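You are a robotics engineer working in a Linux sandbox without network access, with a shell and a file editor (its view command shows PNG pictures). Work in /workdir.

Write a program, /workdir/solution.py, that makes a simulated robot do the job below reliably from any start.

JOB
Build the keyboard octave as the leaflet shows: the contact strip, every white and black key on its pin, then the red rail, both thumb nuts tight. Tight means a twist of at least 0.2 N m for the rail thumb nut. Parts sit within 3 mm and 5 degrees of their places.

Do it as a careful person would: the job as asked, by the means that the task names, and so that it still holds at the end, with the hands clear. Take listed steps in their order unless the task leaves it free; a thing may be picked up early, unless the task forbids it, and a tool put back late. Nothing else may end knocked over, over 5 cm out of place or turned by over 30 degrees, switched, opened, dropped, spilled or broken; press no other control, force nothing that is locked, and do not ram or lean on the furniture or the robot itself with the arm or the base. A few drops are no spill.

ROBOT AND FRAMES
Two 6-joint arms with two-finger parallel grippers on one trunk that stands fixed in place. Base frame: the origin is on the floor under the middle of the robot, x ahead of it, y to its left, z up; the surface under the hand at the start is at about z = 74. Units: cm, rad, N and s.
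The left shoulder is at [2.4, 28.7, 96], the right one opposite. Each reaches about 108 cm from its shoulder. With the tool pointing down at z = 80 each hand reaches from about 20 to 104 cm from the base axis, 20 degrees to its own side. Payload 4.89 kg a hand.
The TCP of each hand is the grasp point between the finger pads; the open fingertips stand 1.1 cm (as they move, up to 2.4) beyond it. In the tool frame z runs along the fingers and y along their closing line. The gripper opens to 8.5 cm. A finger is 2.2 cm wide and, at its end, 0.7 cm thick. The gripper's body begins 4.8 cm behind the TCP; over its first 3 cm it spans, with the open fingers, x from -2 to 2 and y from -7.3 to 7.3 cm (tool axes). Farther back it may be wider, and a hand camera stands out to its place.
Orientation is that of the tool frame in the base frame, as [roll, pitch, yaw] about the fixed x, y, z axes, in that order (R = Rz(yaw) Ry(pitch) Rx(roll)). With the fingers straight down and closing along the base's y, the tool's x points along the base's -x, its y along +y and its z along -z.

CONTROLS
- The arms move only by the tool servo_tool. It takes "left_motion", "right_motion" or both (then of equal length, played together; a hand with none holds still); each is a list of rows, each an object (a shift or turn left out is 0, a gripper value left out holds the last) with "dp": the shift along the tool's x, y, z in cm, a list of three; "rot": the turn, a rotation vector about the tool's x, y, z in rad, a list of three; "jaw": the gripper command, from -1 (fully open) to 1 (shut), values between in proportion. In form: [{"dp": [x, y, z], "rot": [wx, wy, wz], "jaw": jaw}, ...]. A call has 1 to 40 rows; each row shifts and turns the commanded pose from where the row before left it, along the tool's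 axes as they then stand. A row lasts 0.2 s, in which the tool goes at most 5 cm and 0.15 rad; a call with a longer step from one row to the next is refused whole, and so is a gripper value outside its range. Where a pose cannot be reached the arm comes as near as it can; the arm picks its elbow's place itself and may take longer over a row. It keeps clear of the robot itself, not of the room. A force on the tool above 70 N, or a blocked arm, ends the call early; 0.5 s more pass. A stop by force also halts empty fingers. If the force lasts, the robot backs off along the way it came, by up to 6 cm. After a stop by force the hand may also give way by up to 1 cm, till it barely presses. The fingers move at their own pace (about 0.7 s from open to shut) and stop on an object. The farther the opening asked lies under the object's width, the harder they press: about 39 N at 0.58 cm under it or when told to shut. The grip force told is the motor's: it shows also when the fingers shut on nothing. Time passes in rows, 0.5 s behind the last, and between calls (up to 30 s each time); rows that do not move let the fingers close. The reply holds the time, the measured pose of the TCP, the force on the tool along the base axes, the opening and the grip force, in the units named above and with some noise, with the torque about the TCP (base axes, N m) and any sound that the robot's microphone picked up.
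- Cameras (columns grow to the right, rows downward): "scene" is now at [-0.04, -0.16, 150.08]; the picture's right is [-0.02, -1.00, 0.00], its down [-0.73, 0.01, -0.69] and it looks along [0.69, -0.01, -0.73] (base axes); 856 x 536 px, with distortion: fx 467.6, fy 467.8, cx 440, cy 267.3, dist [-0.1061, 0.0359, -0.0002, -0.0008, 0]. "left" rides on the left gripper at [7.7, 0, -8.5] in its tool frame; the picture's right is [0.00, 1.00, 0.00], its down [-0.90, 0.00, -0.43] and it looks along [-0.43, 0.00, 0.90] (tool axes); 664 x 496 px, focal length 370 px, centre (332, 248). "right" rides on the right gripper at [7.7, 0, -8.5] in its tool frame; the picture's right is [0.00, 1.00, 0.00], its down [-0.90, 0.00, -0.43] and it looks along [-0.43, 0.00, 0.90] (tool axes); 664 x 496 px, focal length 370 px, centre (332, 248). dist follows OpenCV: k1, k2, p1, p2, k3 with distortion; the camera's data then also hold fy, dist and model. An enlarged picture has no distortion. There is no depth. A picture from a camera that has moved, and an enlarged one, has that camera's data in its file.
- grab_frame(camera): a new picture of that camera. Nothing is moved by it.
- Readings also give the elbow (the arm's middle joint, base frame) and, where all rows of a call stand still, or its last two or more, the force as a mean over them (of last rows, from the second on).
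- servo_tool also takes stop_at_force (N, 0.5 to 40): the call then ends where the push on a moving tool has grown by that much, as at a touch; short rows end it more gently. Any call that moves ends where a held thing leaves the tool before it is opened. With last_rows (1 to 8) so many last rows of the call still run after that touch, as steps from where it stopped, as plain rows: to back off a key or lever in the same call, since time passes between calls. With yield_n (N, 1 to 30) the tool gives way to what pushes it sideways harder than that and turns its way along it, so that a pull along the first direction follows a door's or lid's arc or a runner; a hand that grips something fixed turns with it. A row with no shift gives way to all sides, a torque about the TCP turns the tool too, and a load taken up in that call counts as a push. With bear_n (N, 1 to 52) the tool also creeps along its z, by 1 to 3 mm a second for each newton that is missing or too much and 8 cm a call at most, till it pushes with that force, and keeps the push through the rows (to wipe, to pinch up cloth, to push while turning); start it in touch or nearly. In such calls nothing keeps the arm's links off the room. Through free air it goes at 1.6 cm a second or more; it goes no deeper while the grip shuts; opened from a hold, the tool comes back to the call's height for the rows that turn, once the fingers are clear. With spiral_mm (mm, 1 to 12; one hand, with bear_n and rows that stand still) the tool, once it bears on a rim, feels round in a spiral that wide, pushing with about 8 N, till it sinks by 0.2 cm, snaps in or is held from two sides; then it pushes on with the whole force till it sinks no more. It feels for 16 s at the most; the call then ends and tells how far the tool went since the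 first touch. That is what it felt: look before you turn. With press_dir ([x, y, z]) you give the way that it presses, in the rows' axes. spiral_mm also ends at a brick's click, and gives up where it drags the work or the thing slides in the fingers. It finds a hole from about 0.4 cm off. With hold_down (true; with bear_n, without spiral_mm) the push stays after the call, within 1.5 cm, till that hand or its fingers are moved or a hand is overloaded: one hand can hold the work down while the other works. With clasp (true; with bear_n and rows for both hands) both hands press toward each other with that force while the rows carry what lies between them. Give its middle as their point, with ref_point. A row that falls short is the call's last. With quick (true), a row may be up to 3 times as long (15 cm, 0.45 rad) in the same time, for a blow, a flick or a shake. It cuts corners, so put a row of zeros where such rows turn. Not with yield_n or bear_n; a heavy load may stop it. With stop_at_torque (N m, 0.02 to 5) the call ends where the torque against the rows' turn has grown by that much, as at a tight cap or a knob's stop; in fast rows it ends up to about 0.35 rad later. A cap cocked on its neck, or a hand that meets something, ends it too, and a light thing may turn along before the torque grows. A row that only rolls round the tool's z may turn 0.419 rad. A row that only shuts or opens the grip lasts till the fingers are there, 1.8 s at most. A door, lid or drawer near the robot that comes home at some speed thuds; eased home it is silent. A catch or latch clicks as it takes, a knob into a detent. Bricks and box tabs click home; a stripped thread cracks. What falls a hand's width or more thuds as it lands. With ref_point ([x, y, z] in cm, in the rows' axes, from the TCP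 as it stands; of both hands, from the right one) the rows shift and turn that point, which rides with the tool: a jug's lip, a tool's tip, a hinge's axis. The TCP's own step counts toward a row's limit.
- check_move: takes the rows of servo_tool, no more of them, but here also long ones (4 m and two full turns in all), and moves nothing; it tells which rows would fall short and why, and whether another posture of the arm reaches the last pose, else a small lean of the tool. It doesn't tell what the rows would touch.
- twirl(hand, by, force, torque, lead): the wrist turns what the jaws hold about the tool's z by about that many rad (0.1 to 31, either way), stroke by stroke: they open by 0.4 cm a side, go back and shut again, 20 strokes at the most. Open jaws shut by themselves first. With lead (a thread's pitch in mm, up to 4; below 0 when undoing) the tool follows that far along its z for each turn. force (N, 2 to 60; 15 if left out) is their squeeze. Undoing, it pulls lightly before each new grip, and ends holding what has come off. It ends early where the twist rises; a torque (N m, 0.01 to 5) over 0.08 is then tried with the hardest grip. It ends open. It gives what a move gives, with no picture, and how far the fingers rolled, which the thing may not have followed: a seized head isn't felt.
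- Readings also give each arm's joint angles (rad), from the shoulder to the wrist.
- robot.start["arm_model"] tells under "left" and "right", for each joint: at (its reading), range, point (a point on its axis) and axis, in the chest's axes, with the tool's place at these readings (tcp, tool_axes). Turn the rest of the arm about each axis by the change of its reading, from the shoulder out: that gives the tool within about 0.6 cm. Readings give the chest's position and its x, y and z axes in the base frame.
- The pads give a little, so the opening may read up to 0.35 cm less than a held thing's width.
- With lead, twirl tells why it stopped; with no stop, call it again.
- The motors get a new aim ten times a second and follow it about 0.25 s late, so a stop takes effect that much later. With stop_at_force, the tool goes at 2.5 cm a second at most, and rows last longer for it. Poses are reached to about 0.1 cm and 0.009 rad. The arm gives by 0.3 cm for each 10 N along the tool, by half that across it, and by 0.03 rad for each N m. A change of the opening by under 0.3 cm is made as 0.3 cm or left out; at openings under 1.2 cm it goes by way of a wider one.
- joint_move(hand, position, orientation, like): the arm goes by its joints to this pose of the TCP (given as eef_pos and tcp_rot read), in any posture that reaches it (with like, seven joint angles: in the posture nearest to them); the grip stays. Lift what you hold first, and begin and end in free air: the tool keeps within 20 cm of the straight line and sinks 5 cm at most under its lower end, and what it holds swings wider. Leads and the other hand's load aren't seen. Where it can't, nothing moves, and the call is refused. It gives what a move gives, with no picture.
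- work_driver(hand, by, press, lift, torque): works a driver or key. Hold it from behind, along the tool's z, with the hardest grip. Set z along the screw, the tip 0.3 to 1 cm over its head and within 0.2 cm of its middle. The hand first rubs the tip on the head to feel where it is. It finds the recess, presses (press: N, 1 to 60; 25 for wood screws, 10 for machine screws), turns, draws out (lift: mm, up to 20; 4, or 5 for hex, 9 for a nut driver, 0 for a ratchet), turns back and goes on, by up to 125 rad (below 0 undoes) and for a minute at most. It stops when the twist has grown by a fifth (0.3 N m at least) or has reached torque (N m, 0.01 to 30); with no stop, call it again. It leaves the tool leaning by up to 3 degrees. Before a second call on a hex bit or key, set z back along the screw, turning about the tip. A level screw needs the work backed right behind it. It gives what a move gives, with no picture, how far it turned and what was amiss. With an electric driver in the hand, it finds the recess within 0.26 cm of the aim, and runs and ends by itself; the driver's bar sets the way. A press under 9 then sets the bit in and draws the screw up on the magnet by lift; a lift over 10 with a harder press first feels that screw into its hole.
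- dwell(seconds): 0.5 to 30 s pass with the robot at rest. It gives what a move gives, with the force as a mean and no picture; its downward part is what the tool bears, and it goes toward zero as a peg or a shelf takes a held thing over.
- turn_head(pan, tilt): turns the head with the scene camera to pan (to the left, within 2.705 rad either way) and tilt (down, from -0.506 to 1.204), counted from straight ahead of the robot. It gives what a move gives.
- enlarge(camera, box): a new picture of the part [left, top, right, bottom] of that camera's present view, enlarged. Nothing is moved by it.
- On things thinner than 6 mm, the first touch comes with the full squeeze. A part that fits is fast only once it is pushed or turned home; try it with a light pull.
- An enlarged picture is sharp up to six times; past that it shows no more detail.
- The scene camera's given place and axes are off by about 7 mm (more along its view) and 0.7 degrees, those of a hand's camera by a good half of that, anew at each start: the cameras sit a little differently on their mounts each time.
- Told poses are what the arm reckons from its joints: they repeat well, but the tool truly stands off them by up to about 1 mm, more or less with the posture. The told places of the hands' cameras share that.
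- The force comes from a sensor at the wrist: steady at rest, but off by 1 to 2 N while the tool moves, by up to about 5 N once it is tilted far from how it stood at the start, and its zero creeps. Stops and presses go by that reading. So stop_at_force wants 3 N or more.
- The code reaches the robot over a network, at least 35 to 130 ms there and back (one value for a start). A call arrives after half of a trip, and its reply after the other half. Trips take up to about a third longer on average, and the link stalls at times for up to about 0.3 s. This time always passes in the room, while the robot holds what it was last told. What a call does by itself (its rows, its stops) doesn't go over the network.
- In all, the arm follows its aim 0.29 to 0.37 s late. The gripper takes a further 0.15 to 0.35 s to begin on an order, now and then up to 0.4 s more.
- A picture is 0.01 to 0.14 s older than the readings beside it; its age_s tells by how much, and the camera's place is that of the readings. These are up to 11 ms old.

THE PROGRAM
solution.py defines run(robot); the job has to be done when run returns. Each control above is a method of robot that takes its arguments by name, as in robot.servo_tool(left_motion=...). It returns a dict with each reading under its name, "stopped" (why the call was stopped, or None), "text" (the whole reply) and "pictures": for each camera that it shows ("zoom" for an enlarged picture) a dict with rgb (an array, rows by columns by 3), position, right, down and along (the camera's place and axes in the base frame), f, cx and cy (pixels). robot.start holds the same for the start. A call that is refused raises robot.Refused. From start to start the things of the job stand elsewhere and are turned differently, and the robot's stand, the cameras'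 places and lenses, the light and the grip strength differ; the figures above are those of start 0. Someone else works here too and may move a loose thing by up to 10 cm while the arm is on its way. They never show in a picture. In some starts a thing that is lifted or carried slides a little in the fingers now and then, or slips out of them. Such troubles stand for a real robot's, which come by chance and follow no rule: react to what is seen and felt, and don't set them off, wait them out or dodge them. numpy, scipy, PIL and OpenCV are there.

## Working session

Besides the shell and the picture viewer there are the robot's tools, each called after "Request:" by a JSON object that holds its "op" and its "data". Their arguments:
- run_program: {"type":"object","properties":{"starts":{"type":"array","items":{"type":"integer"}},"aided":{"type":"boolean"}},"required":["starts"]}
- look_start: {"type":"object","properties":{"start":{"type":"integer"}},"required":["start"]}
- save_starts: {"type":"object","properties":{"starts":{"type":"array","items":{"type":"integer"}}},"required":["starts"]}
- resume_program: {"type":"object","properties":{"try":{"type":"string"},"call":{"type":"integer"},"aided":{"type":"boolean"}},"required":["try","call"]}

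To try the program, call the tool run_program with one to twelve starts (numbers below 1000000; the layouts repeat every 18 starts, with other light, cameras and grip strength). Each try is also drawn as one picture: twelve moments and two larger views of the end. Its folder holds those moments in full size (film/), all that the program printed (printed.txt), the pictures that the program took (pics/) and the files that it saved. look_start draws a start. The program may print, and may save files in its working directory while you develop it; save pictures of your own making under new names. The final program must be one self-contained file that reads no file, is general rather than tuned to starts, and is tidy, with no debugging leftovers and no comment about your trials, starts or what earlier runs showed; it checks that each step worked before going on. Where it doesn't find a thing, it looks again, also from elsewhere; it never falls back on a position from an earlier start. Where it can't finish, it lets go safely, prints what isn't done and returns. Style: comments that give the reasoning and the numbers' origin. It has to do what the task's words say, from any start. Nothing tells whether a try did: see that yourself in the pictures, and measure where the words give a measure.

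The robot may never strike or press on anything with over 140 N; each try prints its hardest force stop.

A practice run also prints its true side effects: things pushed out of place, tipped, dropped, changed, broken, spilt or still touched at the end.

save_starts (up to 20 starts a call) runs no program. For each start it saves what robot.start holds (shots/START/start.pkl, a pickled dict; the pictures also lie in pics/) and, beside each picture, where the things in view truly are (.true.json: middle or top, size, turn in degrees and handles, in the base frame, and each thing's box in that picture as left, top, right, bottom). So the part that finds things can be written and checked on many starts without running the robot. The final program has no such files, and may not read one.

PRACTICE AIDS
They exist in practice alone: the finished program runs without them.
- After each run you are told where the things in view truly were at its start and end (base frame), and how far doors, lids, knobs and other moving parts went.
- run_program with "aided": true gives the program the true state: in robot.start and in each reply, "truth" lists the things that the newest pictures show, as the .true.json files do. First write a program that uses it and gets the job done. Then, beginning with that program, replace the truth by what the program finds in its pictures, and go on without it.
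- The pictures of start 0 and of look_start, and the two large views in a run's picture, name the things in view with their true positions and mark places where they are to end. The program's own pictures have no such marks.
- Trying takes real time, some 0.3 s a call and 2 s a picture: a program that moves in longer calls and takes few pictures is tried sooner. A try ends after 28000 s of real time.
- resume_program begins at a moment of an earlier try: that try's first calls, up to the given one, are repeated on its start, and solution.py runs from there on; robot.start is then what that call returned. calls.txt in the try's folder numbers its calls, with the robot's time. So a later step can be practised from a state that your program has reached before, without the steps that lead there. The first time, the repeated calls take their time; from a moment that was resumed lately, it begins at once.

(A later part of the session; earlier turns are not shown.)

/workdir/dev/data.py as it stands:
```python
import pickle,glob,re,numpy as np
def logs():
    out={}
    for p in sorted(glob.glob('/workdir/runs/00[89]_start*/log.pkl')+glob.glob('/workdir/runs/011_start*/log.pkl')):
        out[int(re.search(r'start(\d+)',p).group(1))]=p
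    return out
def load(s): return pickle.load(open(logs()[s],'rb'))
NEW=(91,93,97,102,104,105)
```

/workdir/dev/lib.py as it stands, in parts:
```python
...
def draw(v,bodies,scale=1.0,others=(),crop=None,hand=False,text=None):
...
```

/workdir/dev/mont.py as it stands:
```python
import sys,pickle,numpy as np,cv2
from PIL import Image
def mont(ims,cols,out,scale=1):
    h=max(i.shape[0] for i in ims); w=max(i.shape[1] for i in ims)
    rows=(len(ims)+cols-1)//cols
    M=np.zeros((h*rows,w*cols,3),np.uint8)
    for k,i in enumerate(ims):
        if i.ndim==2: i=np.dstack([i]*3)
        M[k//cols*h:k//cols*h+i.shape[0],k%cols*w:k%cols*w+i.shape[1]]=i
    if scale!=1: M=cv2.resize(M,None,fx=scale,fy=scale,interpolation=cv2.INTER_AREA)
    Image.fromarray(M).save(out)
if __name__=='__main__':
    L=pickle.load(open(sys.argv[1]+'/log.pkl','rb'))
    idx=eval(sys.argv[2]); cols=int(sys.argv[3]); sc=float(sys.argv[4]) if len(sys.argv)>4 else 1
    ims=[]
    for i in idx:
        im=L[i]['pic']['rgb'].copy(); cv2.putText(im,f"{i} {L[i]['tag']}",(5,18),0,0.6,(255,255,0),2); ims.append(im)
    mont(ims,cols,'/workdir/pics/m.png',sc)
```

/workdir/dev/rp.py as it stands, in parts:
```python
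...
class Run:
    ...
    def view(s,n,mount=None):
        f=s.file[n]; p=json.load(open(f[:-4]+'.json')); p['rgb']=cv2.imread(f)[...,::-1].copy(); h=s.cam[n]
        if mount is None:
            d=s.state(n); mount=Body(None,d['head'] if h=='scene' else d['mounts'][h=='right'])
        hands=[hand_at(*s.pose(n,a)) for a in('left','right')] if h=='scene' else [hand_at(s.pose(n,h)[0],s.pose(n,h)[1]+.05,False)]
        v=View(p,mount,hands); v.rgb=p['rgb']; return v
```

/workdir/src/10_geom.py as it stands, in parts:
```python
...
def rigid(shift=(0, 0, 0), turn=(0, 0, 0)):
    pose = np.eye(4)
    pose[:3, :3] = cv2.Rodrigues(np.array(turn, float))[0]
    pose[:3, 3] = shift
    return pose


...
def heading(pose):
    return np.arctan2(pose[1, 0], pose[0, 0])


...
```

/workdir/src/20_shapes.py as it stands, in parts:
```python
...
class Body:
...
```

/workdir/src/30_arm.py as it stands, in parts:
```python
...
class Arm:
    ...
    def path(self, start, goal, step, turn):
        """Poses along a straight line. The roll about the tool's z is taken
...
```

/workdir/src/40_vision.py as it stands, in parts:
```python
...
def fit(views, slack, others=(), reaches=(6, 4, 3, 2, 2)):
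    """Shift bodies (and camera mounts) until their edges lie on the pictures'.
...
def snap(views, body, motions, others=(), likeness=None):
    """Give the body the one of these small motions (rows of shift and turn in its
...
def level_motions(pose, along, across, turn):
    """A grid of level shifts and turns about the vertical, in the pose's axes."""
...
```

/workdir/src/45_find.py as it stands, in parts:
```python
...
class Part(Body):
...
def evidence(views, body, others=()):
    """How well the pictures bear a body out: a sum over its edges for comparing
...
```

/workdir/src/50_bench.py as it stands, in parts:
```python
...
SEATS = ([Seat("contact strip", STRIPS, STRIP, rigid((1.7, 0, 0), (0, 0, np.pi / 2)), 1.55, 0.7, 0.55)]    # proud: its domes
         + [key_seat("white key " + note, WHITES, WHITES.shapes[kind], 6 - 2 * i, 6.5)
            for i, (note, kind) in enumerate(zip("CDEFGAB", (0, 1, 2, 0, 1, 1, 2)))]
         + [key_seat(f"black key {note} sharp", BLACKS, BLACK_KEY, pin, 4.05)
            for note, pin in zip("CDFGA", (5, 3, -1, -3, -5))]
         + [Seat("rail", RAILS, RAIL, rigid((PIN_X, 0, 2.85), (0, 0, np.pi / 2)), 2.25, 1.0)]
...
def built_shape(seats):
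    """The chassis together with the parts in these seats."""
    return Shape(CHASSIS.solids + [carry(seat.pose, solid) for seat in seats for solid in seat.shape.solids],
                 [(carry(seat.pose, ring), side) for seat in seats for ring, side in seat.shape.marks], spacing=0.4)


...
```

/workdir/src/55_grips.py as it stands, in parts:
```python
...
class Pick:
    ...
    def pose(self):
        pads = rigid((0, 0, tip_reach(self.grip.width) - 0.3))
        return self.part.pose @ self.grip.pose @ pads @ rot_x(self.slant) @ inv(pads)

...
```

```bash
cd /workdir; ls -la --time-style=full-iso runs/016_*/trace.txt runs/016_*/film.png | cut -c30-; cut -c1-215 runs/016_start14/trace.txt | grep -v "state saved\|inspect" | head -120
```

```text
387 1970-01-01 00:00:00.000000000 +0000 runs/016_start14/film.png
700 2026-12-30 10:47:47.287728447 +0000 runs/016_start14/trace.txt
799 1970-01-01 00:00:00.000000000 +0000 runs/016_start18/film.png
037 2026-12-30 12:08:14.519511662 +0000 runs/016_start18/trace.txt
458 1970-01-01 00:00:00.000000000 +0000 runs/016_start3/film.png
598 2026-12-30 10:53:18.643713567 +0000 runs/016_start3/trace.txt
181 1970-01-01 00:00:00.000000000 +0000 runs/016_start37/film.png
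819 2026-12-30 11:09:17.971670484 +0000 runs/016_start37/trace.txt
401 1970-01-01 00:00:00.000000000 +0000 runs/016_start41/film.png
218 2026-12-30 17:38:07.952898635 +0000 runs/016_start41/trace.txt
393 1970-01-01 00:00:00.000000000 +0000 runs/016_start8/film.png
001 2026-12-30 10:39:49.667749897 +0000 runs/016_start8/trace.txt
[22 38] bench [85.93 -0.94 75.6 ] 0.001 [82.94 -1.85 75.  ] [array([-0.14, -0.22,  0.01, -0.49, -0.24,  0.09]), array([ 0.52, -0.19,  0.31, -0.04,  0.47, -0.07])]
[22 38] survey contact strip
[89 184]  missing [0, 0, 2, 0, 0] mat [83.92 -0.98 74.98]
[89 184] take contact strip0 [89.95 24.48 76.46] h90 r-10 p0 l x0.0 z0.06 lean0.15 fl0 sl0.00 pl0.60 w2.00
[93 202]   took: refit [-0.05  0.03 -0.    0.01  0.1   0.04] open 2.06 off [ 0.09 -0.03  0.04 -0.08  0.23  0.38] true contact stri [89.9, 24.5, 76.6] yaw-90.0 tilt0
[94 203] insert contact strip [1.7 0.  0. ]
[97 210]   load [ 0.25 -0.06 -0.01  0.12 -0.52  0.44] ev [0.8  0.88 0.97 0.68] REL [-0.02 -0.17  3.52 -0.29 -0.09  1.08] ch [85.97 -1.01] 0.1 open 2.06 87.6, -1.2, 79.5] yaw91.0 tilt10
[101 216]   load [ 0.29 -0.05  0.    0.05 -0.78  0.38] ev [0.82 0.93] REL [-0.03 -0.04  0.34 -0.27  0.03 -0.03] ch [86. -1.] 0.1 open 2.06 87.7, -1.0, 76.3] yaw90.0 tilt10
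[105 223]    stopped stopped in row 11 (left hand): the force on the tool changed by as much as was asked; the commanded pose now lies on the row's line, as far along as the tool got [87.78, -0.4, 79.09] [0.8, 0.2, 
[106 224]   pressed 0.49
[106 224] take white key2 [65.72  3.37 75.92] h152 r0 p-7 r x1.0 z1.05 lean0.00 fl0 sl0.00 pl0.60 w1.66
[111 239]   took: refit [ 0.1  -0.03 -0.01  0.    0.09  0.09] open 1.68 off [ 0.05 -0.04 -0.02  0.1  -0.08  0.08] true left notched [65.8, 3.4, 75.9] yaw62.0 tilt8
[112 240] insert white key B [ 0.   -7.07  1.  ]
[113 242]    stopped stopped in row 5 (right hand): the held thing left the tool; the commanded pose is now the measured one [67.03, 2.88, 83.11] [-1.0, 0.3, 0.6]
[113 242]   ! go the right arm did not arrive: stopped in row 5 (right hand): the held thing left the tool; the commanded pose is now the measured one
[113 242]   ! insert the right arm did not arrive: stopped in row 5 (right hand): the held thing left the tool; the commanded pose is now the measured one
[113 242] recover
[118 250]   chassis [86. -1.]
[118 250] survey white key
[122 256]  missing [0, 0, 2, 0, 0] mat [83.92 -0.98 74.98]
[122 256] take white key2 [64.9   1.5  75.65] h146 r0 p-6 l x1.0 z1.05 lean0.00 fl0 sl0.00 pl0.60 w1.66
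[126 276]   took: refit [-0.09  0.04  0.01 -0.01 -0.06  0.04] open 1.68 off [-0.07  0.07  0.02 -0.08  0.25 -0.1 ] true left notched [64.8, 1.4, 75.7] yaw56.0 tilt7
[127 277] insert white key E [0.   2.36 1.  ]
[130 283]   load [-0.1  -0.04 -0.01 -0.08  0.18  0.05] ev [0.97 0.94 0.96 0.63] REL [-0.04 -0.05  3.76  0.13  0.18  0.32] ch [85.94 -1.04] 0.1 open 1.68 [86.0, 1.3, 81.3] yaw-90.0 tilt1
[134 289]   load [-0.27 -0.06  0.06 -0.01 -0.2   0.08] ev [0.92 0.9 ] REL [-0.21 -0.01  0.17  0.19 -0.09 -0.07] ch [85.95 -1.02] -0.0 open 1.68 [86.0, 1.3, 77.6] yaw-90.0 tilt1
[138 297]    stopped stopped in row 13 (left hand): the force on the tool changed by as much as was asked; the commanded pose now lies on the row's line, as far along as the tool got [87.21, 1.1, 80.81] [0.7, 0.2, 1
[139 298]   pressed 0.03
[139 298] take white key1 [ 67.92 -12.54  75.9 ] h-153 r0 p0 r x1.0 z1.05 lean0.00 fl0 sl0.00 pl0.60 w1.09
[144 312]   took: refit [-0.01 -0.06  0.01 -0.01 -0.05 -0.07] open 1.12 off [-0.03  0.04  0.   -0.1   0.22 -0.06] true twice notche [67.9, -12.5, 76.0] yaw117.0 tilt2
[145 314] insert white key A [ 0.   -4.71  1.  ]
[148 319]   load [-0.14  0.05 -0.1  -0.03  0.29  0.06] ev [1.   0.55 0.95 0.61] REL [-0.18 -0.02  3.68  0.    0.58  0.33] ch [85.9  -0.94] 0.0 open 1.08 85.8, -5.7, 81.3] yaw-90.0 tilt1
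[152 325]   load [-0.14  0.05 -0.04  0.03  0.71  0.03] ev [1.   0.51 0.88 0.62] REL [ 0.04  0.04  0.05  0.    0.42 -0.24] ch [85.9  -0.94] 0.1 open 1.08 86.1, -5.7, 77.6] yaw-90.0 tilt0
[156 334]    stopped stopped in row 13 (right hand): the force on the tool changed by as much as was asked; the commanded pose now lies on the row's line, as far along as the tool got [86.98, -5.7, 80.9] [-0.3, 0.5,
[157 335]   pressed 0.11
[157 335] take white key2 [76.94 21.48 75.9 ] h2 r0 p-0 l x-0.6 z1.20 lean0.15 fl0 sl0.00 pl0.60 w1.66
[162 347]   took: refit [-0.02 -0.   -0.    0.    0.14  0.03] open 1.68 off [-0.01  0.02  0.05 -0.1   0.26 -0.07] true left notched [77.0, 21.4, 76.0] yaw-88.0 tilt0
[163 348] insert white key B [ 0.   -7.07  1.  ]
[166 352]   load [-0.01 -0.06  0.04  0.04 -0.28  0.07] ev [0.88 0.86] REL [-0.11 -0.13  4.02 -0.22 -0.56 -0.22] ch [85.98 -1.01] 0.2 open 1.68 85.9, -8.2, 81.6] yaw-90.0 tilt1
[170 358]   load [-0.02 -0.08  0.1  -0.08 -0.    0.11] ev [0.95 0.52 0.81 0.73] REL [-0.02 -0.06  0.48  0.01  0.39  0.2 ] ch [86. -1.] 0.1 open 1.68 86.1, -8.1, 78.0] yaw-90.0 tilt0
[174 366]    stopped stopped in row 13 (left hand): the force on the tool changed by as much as was asked; the commanded pose now lies on the row's line, as far along as the tool got [85.09, -8.16, 80.94] [0.9, 0.6,
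[175 367]   pressed 0.03
[175 367] take white key1 [ 76.89 -23.46  75.9 ] h-2 r0 p0 r x1.0 z1.05 lean0.00 fl0 sl0.00 pl0.60 w1.09
[180 380]   took: refit [-0.02  0.01  0.    0.13  0.02 -0.01] open 1.12 off [ 0.07 -0.04  0.08 -0.3   0.1   0.29] true twice notche [77.0, -23.5, 76.0] yaw-92.0 tilt0
[181 381] insert white key G [ 0.   -2.36  1.  ]
[184 384]   load [0.1  0.06 0.12 0.19 0.24 0.08] ev [0.92 0.79 0.96 0.63] REL [ 0.19 -0.    3.88 -0.19  0.07  0.09] ch [85.92 -0.93] 0.1 open 1.08 86.2, -3.4, 81.4] yaw-90.0 tilt1
[188 390]   load [0.1  0.06 0.14 0.13 0.23 0.07] ev [0.99 0.84 0.92 0.65] REL [ 0.   -0.01  0.4  -0.25  0.06  0.07] ch [85.91 -0.96] 0.1 open 1.08 86.0, -3.4, 78.0] yaw-90.0 tilt1
[192 398]    stopped stopped in row 12 (right hand): the force on the tool changed by as much as was asked; the commanded pose now lies on the row's line, as far along as the tool got [86.83, -3.36, 80.9] [-0.2, 0.4
[193 399]   pressed 0.12
[193 399] take white key1 [76.93 27.   75.9 ] h-2 r0 p-0 l x1.0 z1.05 lean0.00 fl0 sl0.00 pl0.60 w1.09
[198 411]   took: refit [-0.02 -0.03  0.    0.    0.11  0.04] open 1.08 off [-0.01  0.02 -0.01 -0.02 -0.11 -0.16] true twice notche [77.0, 26.9, 76.0] yaw-92.0 tilt1
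[199 413] insert white key D [0.   4.71 1.  ]
[202 416]   load [ 0.   -0.06 -0.03 -0.11 -0.06 -0.03] ev [0.93 0.93 0.96 0.67] REL [-0.21 -0.03  3.76 -0.08 -0.06 -0.45] ch [85.97 -1.  ] 0.0 open 1.08 [85.8, 3.7, 81.3] yaw-90.0 tilt1
[206 423]   load [-0.04 -0.08 -0.02 -0.25 -0.19 -0.03] ev [0.98 0.72 0.95 0.72] REL [ 0.03 -0.01  0.17 -0.22 -0.19  0.05] ch [85.95 -1.02] 0.0 open 1.08 [86.1, 3.7, 77.7] yaw-90.0 tilt1
[210 431]    stopped stopped in row 13 (left hand): the force on the tool changed by as much as was asked; the commanded pose now lies on the row's line, as far along as the tool got [87.02, 3.77, 80.82] [1.2, 0.1, 
[211 432]   pressed 0.05
[211 432] take white key0 [ 76.89 -28.97  75.91] h2 r0 p-0 r x1.0 z1.05 lean0.00 fl0 sl0.00 pl0.60 w1.66
[216 444]   took: refit [ 0.01  0.    0.01 -0.01 -0.05  0.01] open 1.68 off [ 0.04 -0.02 -0.01  0.25  0.22 -0.27] true right notche [77.0, -29.0, 76.0] yaw-88.0 tilt0
[217 446] insert white key F [0. 0. 1.]
[220 449]   load [ 0.1   0.05  0.02  0.02  0.45 -0.35] ev [0.95 0.98 0.97 0.68] REL [ 0.15 -0.01  3.89 -0.01  0.05 -0.32] ch [85.95 -0.96] 0.1 open 1.68 86.2, -1.0, 81.4] yaw-90.0 tilt1
[224 454]   load [ 0.09  0.07  0.12 -0.08 -0.71  0.06] ev [0.95 0.98 0.94 0.64] REL [ 0.03 -0.01  1.02 -0.1  -1.11  0.44] ch [85.96 -0.94] 0.1 open 1.68 86.0, -1.0, 78.5] yaw-90.0 tilt1
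[228 462]    stopped stopped in row 12 (right hand): the force on the tool changed by as much as was asked; the commanded pose now lies on the row's line, as far along as the tool got [86.98, -0.69, 80.9] [-0.5, 0.5
[229 463]   pressed 0.11
[229 463] take white key0 [76.93 32.47 75.9 ] h3 r0 p-0 l x1.0 z1.05 lean0.00 fl0 sl0.00 pl0.60 w1.66
[234 475]   ! take the fingers missed a white key
[234 475]   took: refit [-0.01  0.    0.01  0.    0.05 -0.03] open 0.00 off [ 0.02  0.02 -0.02  0.09 -0.33  0.  ] true right notche [78.3, 25.0, 76.0] yaw-101.0 tilt0
[234 475] recover
[239 482]   chassis [85.96 -0.94]
[239 482] survey white key
[256 514]  missing [0, 0, 1, 0, 0] mat [83.92 -0.98 74.98]
[256 514] take white key0 [78.22 25.05 75.87] h-11 r0 p0 l x1.0 z1.05 lean0.00 fl0 sl0.00 pl0.60 w1.66
[260 523]   took: refit [ 0.    0.02  0.01  0.01 -0.07 -0.02] open 1.68 off [ 0.06 -0.   -0.01  0.1   0.18  0.25] true right notche [78.3, 25.0, 76.0] yaw-101.0 tilt0
[261 525] insert white key C [0.   7.07 1.  ]
[264 528]   load [ 0.03 -0.03  0.09  0.14  0.37  0.09] ev [0.91 0.56 0.97 0.68] REL [ 0.11  0.07  3.84  0.17 -0.03  0.18] ch [85.98 -1.  ] 0.0 open 1.68 [86.1, 6.1, 81.4] yaw-90.0 tilt1
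[268 534]   load [-0.25 -0.06  0.3   0.05  0.8   0.17] ev [0.89 0.74 0.94 0.76] REL [-0.26 -0.    0.52  0.08  0.4   0.23] ch [85.96 -1.  ] 0.0 open 1.68 [86.0, 6.0, 77.9] yaw-90.0 tilt1
[272 542]    stopped stopped in row 12 (left hand): the force on the tool changed by as much as was asked; the commanded pose now lies on the row's line, as far along as the tool got [87.16, 6.41, 80.84] [0.5, -0.2,
[273 544]   pressed 0.04
[273 544] survey black key
[282 563] SWEEP
[303 592]  missing [0, 0, 0, 0, 0] mat [83.92 -0.98 74.98]
[303 592] take black key0 [ 93.32 -21.96  76.46] h-2 r0 p-0 r x-0.0 z2.15 lean0.00 fl0 sl0.00 pl0.60 w1.10
[307 602]   took: refit [ 0.05  0.03  0.   -0.03 -0.01 -0.3 ] open 1.08 off [-0.06  0.05  0.04  0.01 -0.16  0.08] true loose black  [93.5, -22.0, 76.6] yaw-92.0 tilt4
[308 603] insert black key A sharp [ 2.45 -5.89  1.  ]
[311 607]   load [-0.    0.12 -0.01 -0.06 -0.23 -0.  ] ev [0.84 0.88 0.99 0.63] REL [-0.06  0.07  3.81  0.21 -0.34  0.02] ch [85.94 -0.94] 0.1 open 1.08 88.4, -6.9, 82.0] yaw-90.0 tilt3
[313 612]    stopped stopped in row 10 (right hand): the force on the tool changed by as much as was asked; the commanded pose now lies on the row's line, as far along as the tool got [88.53, -6.9, 82.89] [-0.9, 0.1
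[315 612]   load [-0.02  0.08  0.01 -0.2  -0.02 -0.31] ev [0.87 1.   0.98 0.67] REL [ 0.11 -0.02  1.74 -0.41  0.2  -0.24] ch [85.94 -0.92] 0.0 open 1.08 88.6, -7.0, 80.0] yaw-90.0 tilt4
[318 613]   load [ 0.01  0.06  0.05 -0.12 -0.6  -0.23] ev [0.9  0.89 0.98 0.65] REL [ 0.01 -0.06  2.52 -0.32 -0.2  -0.17] ch [85.95 -0.94] 0.0 open 1.08 88.4, -7.0, 80.7] yaw-90.0 tilt3
[320 618]    stopped stopped in row 9 (right hand): the force on the tool changed by as much as was asked; the commanded pose now lies on the row's line, as far along as the tool got [88.53, -6.88, 82.9] [-0.6, 0.1,
[322 618]   load [ 0.01  0.06 -0.04 -0.13 -0.36 -0.39] ev [0.84 0.86 0.99 0.69] REL [ 0.12  0.05  1.7   0.19 -0.19 -0.33] ch [85.95 -0.95] 0.0 open 1.08 88.5, -6.9, 80.0] yaw-90.0 tilt3
[325 620]   load [ 0.03  0.06 -0.06 -0.13 -0.35 -0.29] ev [0.78 0.93 0.99 0.64] REL [ 0.09 -0.01  2.51  0.19  0.05 -0.24] ch [85.92 -0.96] 0.0 open 1.08 88.5, -7.0, 80.8] yaw-90.0 tilt3
[327 624]    stopped stopped in row 10 (right hand): the force on the tool changed by as much as was asked; the commanded pose now lies on the row's line, as far along as the tool got [88.35, -6.83, 82.83] [-0.5, 0.
[329 624]   load [ 0.04  0.06 -0.08 -0.18 -0.88 -0.42] ev [0.78 0.84 0.98 0.67] REL [-0.03  0.1   1.6   0.14 -0.37  0.16] ch [85.93 -0.95] 0.0 open 1.08 88.3, -6.9, 79.9] yaw-89.0 tilt3
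[332 626]   load [ 0.03  0.1  -0.   -0.28 -0.27 -0.19] ev [0.78 0.89 1.   0.69] REL [-0.04  0.11  2.61  0.04  0.13  0.36] ch [85.93 -0.93] 0.0 open 1.08 88.3, -6.9, 80.8] yaw-89.0 tilt3
[334 631]    stopped stopped in row 9 (right hand): the force on the tool changed by as much as was asked; the commanded pose now lies on the row's line, as far along as the tool got [88.38, -7.0, 82.88] [-0.8, 0.5,
[336 631]   load [-0.21  0.09  0.16 -0.13 -0.87 -0.17] ev [0.82 0.9  0.99 0.7 ] REL [-0.19 -0.05  1.88  0.19 -0.98 -0.08] ch [85.92 -0.94] -0.0 open 1.08 88.4, -7.0, 79.9] yaw-90.0 tilt3
[339 632]   load [ 0.13  0.08 -0.17 -0.07 -0.99 -0.21] ev [0.81 0.87 0.98 0.64] REL [ 0.13 -0.05  2.36  0.25 -0.59 -0.08] ch [85.93 -0.95] 0.0 open 1.08 88.4, -7.0, 80.7] yaw-90.0 tilt3
[341 637]    stopped stopped in row 10 (right hand): the force on the tool changed by as much as was asked; the commanded pose now lies on the row's line, as far along as the tool got [88.59, -6.89, 82.93] [-0.7, 0.
[343 637]   load [-0.01  0.1  -0.02  0.17 -0.25 -0.51] ev [0.8  0.97 0.98 0.66] REL [ 0.15  0.02  1.76 -0.04  0.32 -0.43] ch [85.94 -0.94] 0.0 open 1.08 88.6, -6.9, 80.0] yaw-90.0 tilt3
[346 639]   load [ 0.01  0.11  0.01 -0.05 -0.22 -0.15] ev [0.81 0.93 0.98 0.68] REL [ 0.05 -0.03  2.57 -0.26  0.46 -0.07] ch [85.93 -0.92] 0.0 open 1.08 88.5, -7.0, 80.8] yaw-90.0 tilt3
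[348 643]    stopped stopped in row 9 (right hand): the force on the tool changed by as much as was asked; the commanded pose now lies on the row's line, as far along as the tool got [88.26, -6.91, 82.88] [-0.9, 0.1
[350 643]   load [ 0.05  0.1  -0.08  0.   -0.85 -0.36] ev [0.82 0.88 0.99 0.65] REL [-0.09  0.04  1.65  0.32 -0.68  0.19] ch [85.93 -0.93] 0.0 open 1.08 88.3, -6.9, 79.9] yaw-89.0 tilt2
[351 645]   ! insert the black key A sharp does not go onto its pins
[351 645] recover
[356 654]   chassis [85.93 -0.93]
[356 654] put_down right
[358 664]    stopped stopped in row 18 (right hand): the force on the tool changed by as much as was asked; the commanded pose now lies on the row's line, as far along as the tool got [74.01, -15.02, 79.62] [-0.7, 0
[360 666] survey black key
[364 670]  missing [0, 0, 0, 0, 0] mat [83.92 -0.98 74.98]
[364 670] take black key0 [ 73.87 -14.99  76.43] h1 r0 p-0 r x-0.0 z2.15 lean0.00 fl0 sl0.00 pl0.60 w1.10
[368 679]   took: refit [ 0.01  0.02  0.   -0.02  0.   -0.17] open 1.08 off [ 0.01 -0.03  0.03  0.3  -0.   -0.16] true loose black  [74.0, -15.0, 76.6] yaw-89.0 tilt1
[369 681] insert black key A sharp [ 2.45 -5.89  1.  ]
[372 683]   load [ 0.06  0.09  0.02  0.12 -0.37 -0.45] ev [0.82 0.91 0.99 0.65] REL [ 0.08  0.08  3.82  0.16 -0.66 -0.39] ch [85.93 -0.94] 0.0 open 1.08 88.5, -6.9, 82.0] yaw-90.0 tilt1
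[376 690]   load [ 0.09  0.05 -0.07 -0.04 -0.52 -0.2 ] ev [0.9  0.85 0.99 0.7 ] REL [ 0.03  0.02 -0.07 -0.07 -0.    0.37] ch [85.94 -0.94] 0.0 open 1.08 88.4, -6.9, 78.2] yaw-89.0 tilt1
[380 697]    stopped stopped in row 13 (right hand): the force on the tool changed by as much as was asked; the commanded pose now lies on the row's line, as far along as the tool got [88.34, -6.92, 82.03] [-0.7, 0.
[381 698]   pressed 0.15
[381 698] take black key0 [ 91.34 -30.41  76.46] h-112 r0 p0 r x-0.0 z2.15 lean0.00 fl0 sl0.00 pl0.60 w1.10
[385 708]   took: refit [ 0.06 -0.03 -0.   -0.04  0.12 -0.05] open 1.08 off [-0.02  0.07  0.01 -0.01 -0.24 -0.1 ] true loose black  [91.4, -30.5, 76.6] yaw158.0 tilt2
[386 709] insert black key G sharp [ 2.45 -3.54  1.  ]
[389 714]   load [-0.09  0.05 -0.06 -0.04 -0.2  -0.25] ev [0.84 0.92 0.99 0.64] REL [ 0.    0.1   3.77  0.34 -0.43 -0.52] ch [85.93 -0.96] 0.1 open 1.08 88.4, -4.4, 82.0] yaw-90.0 tilt2
[393 720]   load [-0.08  0.05 -0.06  0.03 -0.14 -0.28] ev [0.69 1.   0.98 0.66] REL [-0.04 -0.05  0.15 -0.06 -0.26 -0.06] ch [85.94 -0.95] 0.1 open 1.08 88.4, -4.6, 78.4] yaw-90.0 tilt1
[397 728]    stopped stopped in row 13 (right hand): the force on the tool changed by as much as was asked; the commanded pose now lies on the row's line, as far along as the tool got [88.53, -4.55, 82.0] [-0.4, 0.7
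```

```bash
cd /workdir; for s in 18 41 37; do echo "=== $s"; awk '/take thumb nut/{f=1} f' runs/016_start$s/trace.txt | grep -v "state saved" | sed 's/stopped stopped in row/STOP row/; s/the force on the tool changed by as much as was asked; the commanded pose now lies on the row.s line, as far along as the tool got/force/; s/; the commanded pose[^[]*//' | cut -c1-190 | head -$([ $s = 37 ] && echo 26 || echo 62); done
```

```text
=== 18
[463 836] take thumb nut0 [ 75.85 -35.5   75.73] h4 r0 p2 r x0.0 z0.20 lean0.00 fl0 sl0.00 pl0.60 w2.52
[468 848]   took: refit [-0.04  0.   -0.   -0.    0.03 -1.89] open 2.60 off [-0.1  -0.02 -0.05  0.14  0.06 -0.07] true rail thumb n [76.0, -35.6, 75.8] yaw-90.0 tilt0
[469 849] insert right thumb nut [  6.5  -10.     3.75]
[472 852]   load [-0.23 -0.    0.06  0.04  4.02  0.01] ev [0.71 0.63 0.95 0.92] REL [-0.2   0.02  3.52  0.35  3.73  0.23] ch [80.93 -1.03] 0.2 open 2.60 7.6, -11.0, 83.5] yaw-92.0 tilt2
[474 857]    STOP row 9 (right hand): force [87.54, -11.09, 83.23] [-0.6, 1.0, 0.9]
[476 857]   load [ 0.03 -0.01 -0.23 -0.04  2.2   0.01] ev [0.75 0.52 0.89 0.93] REL [ 0.3  -0.04  1.06  0.17 -1.79  0.11] ch [80.92 -1.07] 0.2 open 2.60 7.7, -11.1, 81.3] yaw-92.0 tilt2
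[480 866]    STOP row 13 (right hand): force [87.33, -11.01, 83.01] [-0.5, 0.1, 1.3]
[481 867]   pressed -0.09
[481 867] take thumb nut0 [ 68.85 -35.51  75.69] h2 r0 p-0 r x0.0 z0.50 lean0.30 fl0 sl0.00 pl0.60 w2.52
[485 875]   took: refit [-0.02 -0.01  0.   -0.01  0.01 -2.32] open 2.60 off [ 0.04  0.02  0.04 -0.18 -0.12 -0.24] true rail thumb n [69.0, -35.5, 75.7] yaw-90.0 tilt0
[486 876] insert left thumb nut [ 6.5  10.    3.75]
[489 881]   load [ 0.12 -0.   -0.06 -0.06 -0.27 -0.  ] ev [0.7  0.   0.94 0.91] REL [ 0.18 -0.04  3.15  0.03 -0.38 -0.11] ch [80.93 -0.99] -0.1 open 2.60 [87.7, 8.9, 83.3] yaw-90.0 tilt0
[491 886]    STOP row 12 (right hand): force [86.7, 9.0, 82.68] [-1.1, 0.2, -0.2]
[494 888]   load [ 0.21  0.02 -0.09 -0.02 -0.69 -0.  ] ev [0.75 0.   0.94 0.92] REL [ 0.11 -0.01  0.44 -0.11 -0.41  0.01] ch [80.95 -0.99] 0.2 open 2.60 [87.5, 9.0, 80.7] yaw-90.0 tilt0
[498 896]    STOP row 9 (right hand): force [86.58, 9.01, 83.9] [-1.5, -0.5, 1.7]
[499 897]   pressed 0.59
[499 897] screw left thumb nut
[504 916]    STOP row 8 (left hand): the held thing left the tool[87.39, 8.98, 82.05] [-0.1, 0.3, -0.3]
[507 921]   twist 0.010 open 3.56 [-0.2, -0.1, 0.2]
[510 924]   twist 0.051 open 2.56 [1.3, 2.3, 2.0]
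[512 926]   twist 0.050 open 2.56 [5.8, 1.7, 1.9]
[514 928]   twist 0.048 open 2.56 [8.9, 0.5, 0.4]
[516 930]   twist 0.037 open 2.56 [9.1, 1.1, 0.6]
[518 932]   twist 0.049 open 2.56 [10.4, 2.8, 0.4]
[520 934]   twist 0.038 open 2.56 [10.0, 3.5, 2.1]
[522 936]   twist 0.032 open 2.56 [9.7, 5.3, 1.9]
[524 938]   twist 0.031 open 2.56 [10.7, 5.2, 2.1]
[526 940]   twist 0.040 open 2.40 [7.5, 3.7, 2.0]
[528 942]   twist 0.043 open 2.40 [8.2, -0.8, 2.4]
[530 945]   twist 0.041 open 2.40 [6.1, -3.0, 4.3]
[532 946]   twist 0.051 open 2.40 [3.8, -6.9, 4.3]
[534 949]   twist 0.029 open 2.40 [1.5, -9.2, 4.9]
[536 951]   twist 0.046 open 2.40 [-1.9, -10.1, 5.0]
[538 953]   twist 0.010 open 3.56 [-0.1, -0.2, 0.1]
[554 1003]    STOP row 7 (left hand): the held thing left the tool[87.46, 9.09, 81.99] [0.9, -0.5, -0.4]
[557 1007]   twist 0.000 open 3.60 [0.4, 0.1, 0.2]
[560 1010]   twist 0.021 open 2.56 [1.1, -3.6, -0.2]
[562 1012]   twist -0.029 open 2.52 [0.2, -5.2, 0.4]
[564 1014]   twist 0.024 open 2.40 [-1.9, -3.5, -0.6]
[566 1016]   twist 0.024 open 2.40 [-5.8, -0.3, -0.4]
[568 1018]   twist -0.006 open 2.40 [-4.8, -0.8, -1.7]
[570 1020]   twist 0.023 open 2.40 [-5.4, 1.8, -1.6]
[572 1023]   twist 0.023 open 2.40 [-4.0, 2.9, -4.0]
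[574 1025]   twist 0.003 open 2.40 [1.4, 2.2, -6.8]
[576 1027]   twist 0.030 open 2.40 [1.9, 2.3, -6.8]
[578 1029]   twist 0.011 open 2.40 [1.9, 4.8, -6.3]
[580 1031]   twist 0.011 open 2.40 [2.9, 4.3, -5.5]
[582 1033]   twist 0.032 open 2.40 [2.2, 5.1, -5.5]
[584 1035]   twist 0.016 open 2.40 [3.2, 5.0, -5.4]
[586 1037]   twist 0.021 open 2.40 [3.7, 5.0, -5.6]
[588 1040]   twist -0.000 open 3.56 [-0.2, -0.4, 0.4]
[604 1088]    STOP row 6 (left hand): the held thing left the tool[87.42, 9.0, 82.08] [0.2, -0.6, 0.6]
[607 1092]   twist -0.010 open 3.60 [0.1, -0.2, 0.7]
[610 1096]   twist -0.020 open 2.40 [1.1, -2.8, 0.4]
[612 1098]   twist 0.010 open 2.40 [0.9, -2.6, 0.5]
[614 1100]   twist 0.030 open 2.40 [0.8, -3.1, 0.0]
[616 1102]   twist 0.020 open 2.40 [0.2, -2.8, -0.1]
[618 1104]   twist 0.020 open 2.40 [1.0, -2.7, 0.1]
[620 1106]   twist 0.030 open 2.40 [1.1, -2.7, 0.1]
[622 1108]   twist 0.030 open 2.40 [0.8, -3.1, 0.3]
[624 1110]   twist 0.030 open 2.40 [-1.1, -2.4, 1.5]
[626 1112]   twist 0.029 open 2.40 [5.0, -3.5, 1.7]
=== 41
[460 822] take thumb nut0 [ 80.99 -25.36  75.63] h-1 r0 p0 r x0.0 z0.50 lean0.30 fl0 sl0.00 pl0.60 w2.52
[465 834]   took: refit [ 0.05 -0.02 -0.   -0.02  0.03 -1.57] open 2.59 off [-0.07  0.01 -0.04 -0.31  0.08  0.09] true rail thumb n [81.0, -25.4, 75.8] yaw-89.0 tilt1
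[466 835] insert right thumb nut [  6.5  -10.     3.75]
[469 838]   load [ 0.1   0.15 -0.15  0.04 -0.61  0.  ] ev [0.6  0.   0.91 0.92] REL [-0.14 -0.    3.1  -0.16 -0.73  0.14] ch [86.02  9.11] 0.1 open 2.59 92.2, -1.1, 83.3] yaw-87.0 tilt1
[471 843]    STOP row 11 (right hand): force [91.88, -1.07, 82.74] [0.6, -0.9, -1.0]
[474 845]   load [-0.79  0.15  0.43  0.    3.6  -0.  ] ev [0.81 0.   0.9  0.91] REL [-0.83 -0.04  1.1   0.19  4.17  0.14] ch [86.05  9.11] 0.0 open 2.59 92.5, -1.1, 80.7] yaw-86.0 tilt0
[477 847]   load [-0.41  0.16  0.11  0.04  2.38  0.  ] ev [0.68 0.   0.89 0.93] REL [-0.43 -0.    1.3   0.12  3.07  0.23] ch [86.02  9.1 ] 0.0 open 2.59 92.4, -1.1, 81.2] yaw-86.0 tilt0
[479 851]    STOP row 7 (right hand): force [92.16, -1.01, 83.34] [0.5, -0.1, -0.2]
[481 851]   load [-0.09  0.18 -0.04  0.    1.07 -0.  ] ev [0.68 0.   0.9  0.92] REL [ 0.27  0.06  1.25  0.08 -1.21 -0.19] ch [86.07  9.12] -0.0 open 2.59 92.8, -1.0, 81.3] yaw-86.0 tilt3
[484 852]   load [-0.56  0.19  0.25 -0.    0.07  0.  ] ev [0.67 0.   0.92 0.93] REL [-0.23  0.07  2.36  0.08 -2.21 -0.22] ch [86.07  9.1 ] -0.0 open 2.59 92.8, -1.0, 82.2] yaw-86.0 tilt3
[486 856]    STOP row 7 (right hand): force [92.49, -1.01, 83.33] [0.4, 0.0, -0.2]
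[488 856]   load [-0.04  0.15 -0.04 -0.01  0.69 -0.  ] ev [0.7  0.   0.89 0.93] REL [ 0.57  0.04  1.21 -0.37  0.41  0.27] ch [86.05  9.09] -0.1 open 2.59 93.1, -1.0, 81.3] yaw-86.0 tilt1
[491 858]   load [ 0.11  0.19 -0.18 -0.   -0.03 -0.  ] ev [0.59 0.   0.91 0.92] REL [ 0.72  0.06  2.03  0.09 -0.26  0.28] ch [86.04  9.12] -0.1 open 2.59 93.1, -1.0, 82.2] yaw-86.0 tilt0
[493 863]    STOP row 12 (right hand): force [91.79, -1.13, 82.74] [1.2, 0.0, -0.3]
[496 864]   load [-0.81  0.1   0.41  0.02  4.81  0.  ] ev [0.86 0.   0.91 0.93] REL [-0.84 -0.05  1.07  0.33  4.7  -0.09] ch [86.01  9.06] -0.2 open 2.56 92.4, -1.1, 80.7] yaw-84.0 tilt0
[499 866]   load [-0.31  0.2   0.12  0.04  3.04  0.  ] ev [0.66 0.   0.9  0.91] REL [-0.34 -0.01  1.22  0.12  2.92  0.55] ch [85.97  9.1 ] -0.3 open 2.56 92.3, -1.2, 81.2] yaw-84.0 tilt0
[501 870]    STOP row 8 (right hand): force [92.1, -1.15, 83.34] [1.0, -0.2, -0.7]
[503 870]   load [-0.09  0.14 -0.04  0.03  1.42 -0.  ] ev [0.71 0.   0.92 0.89] REL [ 0.37 -0.03  1.25  0.12 -1.37 -0.11] ch [85.99  9.06] -0.4 open 2.56 92.8, -1.2, 81.3] yaw-84.0 tilt3
[506 872]   load [ 0.11  0.12 -0.16  0.01  0.61 -0.  ] ev [0.67 0.   0.91 0.9 ] REL [ 0.56 -0.03  1.96  0.09 -2.18 -0.01] ch [86.    9.04] -0.5 open 2.56 92.8, -1.2, 82.1] yaw-84.0 tilt3
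[508 876]    STOP row 11 (right hand): force [91.54, -1.07, 83.31] [0.8, -0.1, -0.1]
[510 876]   load [ 0.25  0.17 -0.25 -0.   -0.24 -0.  ] ev [0.68 0.   0.9  0.88] REL [ 0.07  0.05  1.   -0.31 -1.27 -0.22] ch [85.97  9.06] -0.3 open 2.56 92.2, -1.1, 81.3] yaw-84.0 tilt1
[515 886]   pressed inf
[515 886] recover
[520 893]   chassis [85.97  9.06]
[520 893] survey thumb nut
[524 901] inspect thumb nut [92.48 -0.92] -> []
[526 905] SWEEP
[547 932] inspect thumb nut [89.25 -3.11] -> [('thumb nut0 [89.17 -2.75 76.03] h-4 r20 p0', 'true rail thumb n [89.1, -3.1, 76.2] yaw43.0 tilt157')]
[547 932]  missing [0, 0, 0, 0, 0] mat [84.    9.14 74.99]
[547 932] take thumb nut0 [89.17 -2.75 76.03] h-4 r20 p0 r x0.0 z0.50 lean0.00 fl0 sl0.00 pl0.60 w2.52
[551 942]   took: refit [-0.05 -0.19  0.    0.06  0.02 -2.39] open 2.56 off [ 0.04 -0.   -0.1  -0.1   0.13 -0.14] true rail thumb n [89.1, -3.1, 76.2] yaw44.0 tilt157
[552 943] insert right thumb nut [  6.5  -10.     3.75]
[555 946]   load [-0.16  0.08  0.03 -0.43 -0.02  0.  ] ev [0.86 0.   0.92 0.9 ] REL [ 0.13  0.09  3.36 -0.1   0.31  0.1 ] ch [85.96  9.07] -0.4 open 2.56 .4, -1.0, 83.6] yaw-38.0 tilt177
[559 952]   load [-0.16  0.14 -0.01 -0.9  -0.01  0.  ] ev [0.63 0.   0.93 0.88] REL [ 0.04 -0.01  0.04 -0.1   0.27  0.07] ch [85.98  9.08] -0.3 open 2.56 .3, -1.1, 80.2] yaw-38.0 tilt177
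[563 960]    STOP row 12 (right hand): force [91.58, -1.14, 83.3] [0.6, -0.3, 0.0]
[564 961]   pressed 0.06
[564 961] take thumb nut0 [ 73.98 -25.33  75.63] h-1 r0 p-0 l x0.0 z0.50 lean0.30 fl0 sl0.00 pl0.60 w2.52
[569 975]   took: refit [ 0.29 -0.2   0.    0.   -0.05 -0.81] open 2.59 off [-0.11 -0.04 -0.04  0.11  0.05  0.07] true rail thumb n [74.0, -25.6, 75.8] yaw-90.0 tilt0
[570 976] insert left thumb nut [ 6.5  10.    3.75]
[573 981]   load [-0.22  0.01 -0.16  0.02 -0.33 -0.  ] ev [0.68 0.08 0.89 0.92] REL [-0.11  0.08  3.09  0.11 -0.56  0.24] ch [85.89  9.02] -0.6 open 2.59 92.3, 19.0, 83.3] yaw-89.0 tilt0
[575 986]    STOP row 12 (left hand): force [92.2, 18.91, 83.3] [1.2, -0.7, -1.7]
[577 986]   load [-0.17 -0.05 -0.1  -0.02 -0.7   0.  ] ev [0.77 0.16 0.89 0.93] REL [ 0.25 -0.05  1.12  0.07 -0.53 -0.41] ch [85.84  8.97] -0.5 open 2.59 92.5, 18.8, 81.3] yaw-88.0 tilt0
[581 993]    STOP row 9 (left hand): force [91.99, 18.88, 84.02] [1.2, -0.9, -0.6]
[582 994]   pressed 0.65
[582 994] screw left thumb nut
[598 1042]    STOP row 6 (left hand): the torque grew by the amount asked[92.48, 18.93, 81.9] [0.6, -1.9, -0.8]
[601 1045]   twist -0.039 open 3.56 [0.2, -1.9, -0.5]
[604 1049]   twist -0.001 open 2.56 [0.8, 2.8, -0.2]
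[606 1051]   twist 0.009 open 2.56 [0.7, 2.8, -0.2]
[608 1052]   twist 0.000 open 2.56 [0.0, 5.0, -0.6]
[610 1054]   twist 0.001 open 2.56 [-0.5, 7.3, -0.7]
[612 1056]   twist -0.002 open 2.39 [3.3, 4.4, -1.2]
[614 1058]   twist -0.009 open 2.39 [8.1, -0.2, -3.4]
[616 1060]   twist -0.015 open 2.39 [5.9, -1.0, -3.8]
[618 1062]   twist -0.015 open 2.39 [6.1, -3.3, -4.3]
[620 1064]   twist 0.003 open 2.39 [3.2, -3.1, -3.5]
[622 1066]   twist -0.026 open 2.39 [1.8, -5.1, -3.1]
[624 1068]   twist -0.001 open 2.39 [3.1, -7.9, -2.9]
[626 1070]   twist -0.003 open 2.39 [-0.2, -9.4, -4.6]
[628 1072]   twist -0.004 open 2.39 [-3.9, -9.0, -3.8]
[630 1074]   twist -0.006 open 2.39 [-6.1, -10.4, -4.3]
[632 1077]   twist -0.029 open 3.56 [0.2, -1.5, -1.2]
=== 37
[581 940] take thumb nut0 [ 75.85 -20.58  75.56] h1 r0 p-0 r x0.0 z0.36 lean0.15 fl0 sl0.00 pl0.60 w2.52
[586 952]   took: refit [ 0.02  0.01 -0.   -0.01 -0.01 -2.02] open 2.60 off [-0.03 -0.01 -0.01 -0.05  0.18 -0.06] true rail thumb n [76.0, -20.6, 75.8] yaw-90.0 tilt1
[587 953] insert right thumb nut [  6.5  -10.     3.75]
[590 956]   load [ 0.19 -0.06 -0.15  0.03 -1.17  0.  ] ev [0.66 0.23 0.9  0.89] REL [ 0.36 -0.23  3.26  0.23 -1.46 -0.27] ch [80.92 13.93] -0.1 open 2.60 [87.7, 3.7, 83.5] yaw-89.0 tilt2
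[592 961]    STOP row 12 (right hand): force [87.05, 3.95, 82.58] [0.9, -0.1, 0.7]
[595 962]   load [ 0.23 -0.02 -0.25 -0.   -1.28  0.  ] ev [0.68 0.54 0.84 0.9 ] REL [ 0.18  0.03  0.36 -0.09 -0.2   0.13] ch [80.88 13.89] -0.1 open 2.60 [87.4, 3.9, 80.7] yaw-88.0 tilt0
[599 969]    STOP row 8 (right hand): force [86.83, 3.93, 83.85] [0.7, 0.1, 0.7]
[600 970]   pressed 0.80
[600 970] take thumb nut0 [ 68.85 -20.58  75.56] h2 r0 p-0 l x0.0 z0.20 lean0.00 fl0 sl0.00 pl0.60 w2.52
[605 984]   took: refit [ 0.24 -0.15 -0.    0.   -0.02 -1.59] open 2.60 off [ 0.03  0.11 -0.03  0.04  0.02  0.11] true rail thumb n [69.0, -20.6, 75.8] yaw-90.0 tilt0
[606 986] insert left thumb nut [ 6.5  10.    3.75]
[609 990]   load [-0.11 -0.15 -0.02 -0.04  1.   -0.  ] ev [0.71 0.75 0.92 0.9 ] REL [-0.4   0.02  3.26  0.05  1.    0.16] ch [81.02 13.76] -0.4 open 2.60 87.2, 23.9, 83.3] yaw-90.0 tilt0
[611 995]    STOP row 11 (left hand): force [87.64, 23.85, 82.43] [-0.4, 0.0, 0.2]
[612 996]    STOP row 5 (left hand): force [87.64, 23.85, 82.43] [0.3, -0.2, 0.3]
[614 996]   load [ 0.02 -0.17 -0.1  -0.04  1.22  0.  ] ev [0.74 0.71 0.82 0.92] REL [ 0.1  -0.    0.51 -0.06  0.14  0.  ] ch [81.08 13.7 ] -0.2 open 2.60 87.6, 23.9, 80.7] yaw-90.0 tilt0
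[618 1003]    STOP row 9 (left hand): force [87.49, 23.85, 83.77] [0.6, 0.2, 0.6]
[619 1004]   pressed 0.82
[619 1004] screw left thumb nut
[629 1036] REFUSED servo_tool row 1 steps farther than a row can; nothing moved
[629 1036]   ! screw_down a move was refused: row 1 steps farther than a row can; nothing moved
[629 1036] recover
[635 1045]   chassis [81.08 13.7 ]
[635 1045] screw left thumb nut
[643 1072]    STOP row 7 (left hand): the held thing left the tool[87.38, 23.65, 81.85] [-0.2, 3.3, 0.1]
[645 1073] REFUSED servo_tool row 1 steps farther than a row can; nothing moved
[645 1073]   ! screw_down a move was refused: row 1 steps farther than a row can; nothing moved
```

```bash
cd /workdir; export OMP_NUM_THREADS=1; cat > dev/two.py <<'E'
exec(open('/workdir/dev/lib.py').read())
DEG=np.array([1,1,1,57.3,57.3,57.3]); _R={}
def getrun(s):
    if s not in _R:
        R=_R[s]=Run(s); R.H={h['n']:h for h in pickle.load(open(R.d+'/held.pkl','rb'))}
    return _R[s]
def scene(run,n):
    R=getrun(run); h=R.H[n]; seat=SEATS[h['seat']]
    work=Body(built_shape(tuple(SEATS[i] for i in h['filled'])),h['ch0']); part=Part(seat.shape,h['before'],seat.family)
    V=[R.view(n-1),R.view(n)]; ev=[]
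    for i,v in enumerate(V):
        seen=Body(work.shape,work.pose); snap([v],seen,level_motions(seen.pose,.6,.6,.02),[part]); fit([v],{seen:(.3,.3,.3,.003,.003,.01)},[part],(4,3,2,2,1.5)); ev.append(evidence([v],seen,[part])[1]); seen=seen.pose
        if i==0: work.pose=rigid((*seen[:2,3],work.pose[2,3]),(0,0,heading(seen)))
        v.mount=Body(None,inv(v.told)@work.pose@inv(seen)@v.pose)
    return h,V,work,part,ev
E
cat > dev/tmp.py <<'E'
exec(open('/workdir/dev/two.py').read())
import os; print([ (d[-7:],os.path.exists(d+'/held.pkl')) for d in glob.glob('/workdir/runs/016*')])
ims=[]
for run,n in (('016_start18',472),('016_start18',489),('016_start37',590),('016_start37',609)):
    h,V,W,P,ev=scene(run,n); P.pose=h['after']
    ims+= [draw(v,[P],3.,[W],crop=200,text='%s %d'%(run[-2:],n)) for v in V]
mont(ims,4,'/workdir/pics/m.png')
h,V,W,P,ev=scene('016_start14',311); P.pose=h['after']; print(ev)
cv2.imwrite('/workdir/pics/a.png',draw(V[1],[W,P],1.5)[...,::-1])
E
python dev/tmp.py
```

```text
[('_start3', True), ('_start8', True), ('start18', True), ('start14', True), ('start37', True), ('start41', False)]
[np.float64(0.9853161324556582), np.float64(0.6308905405987342)]
```

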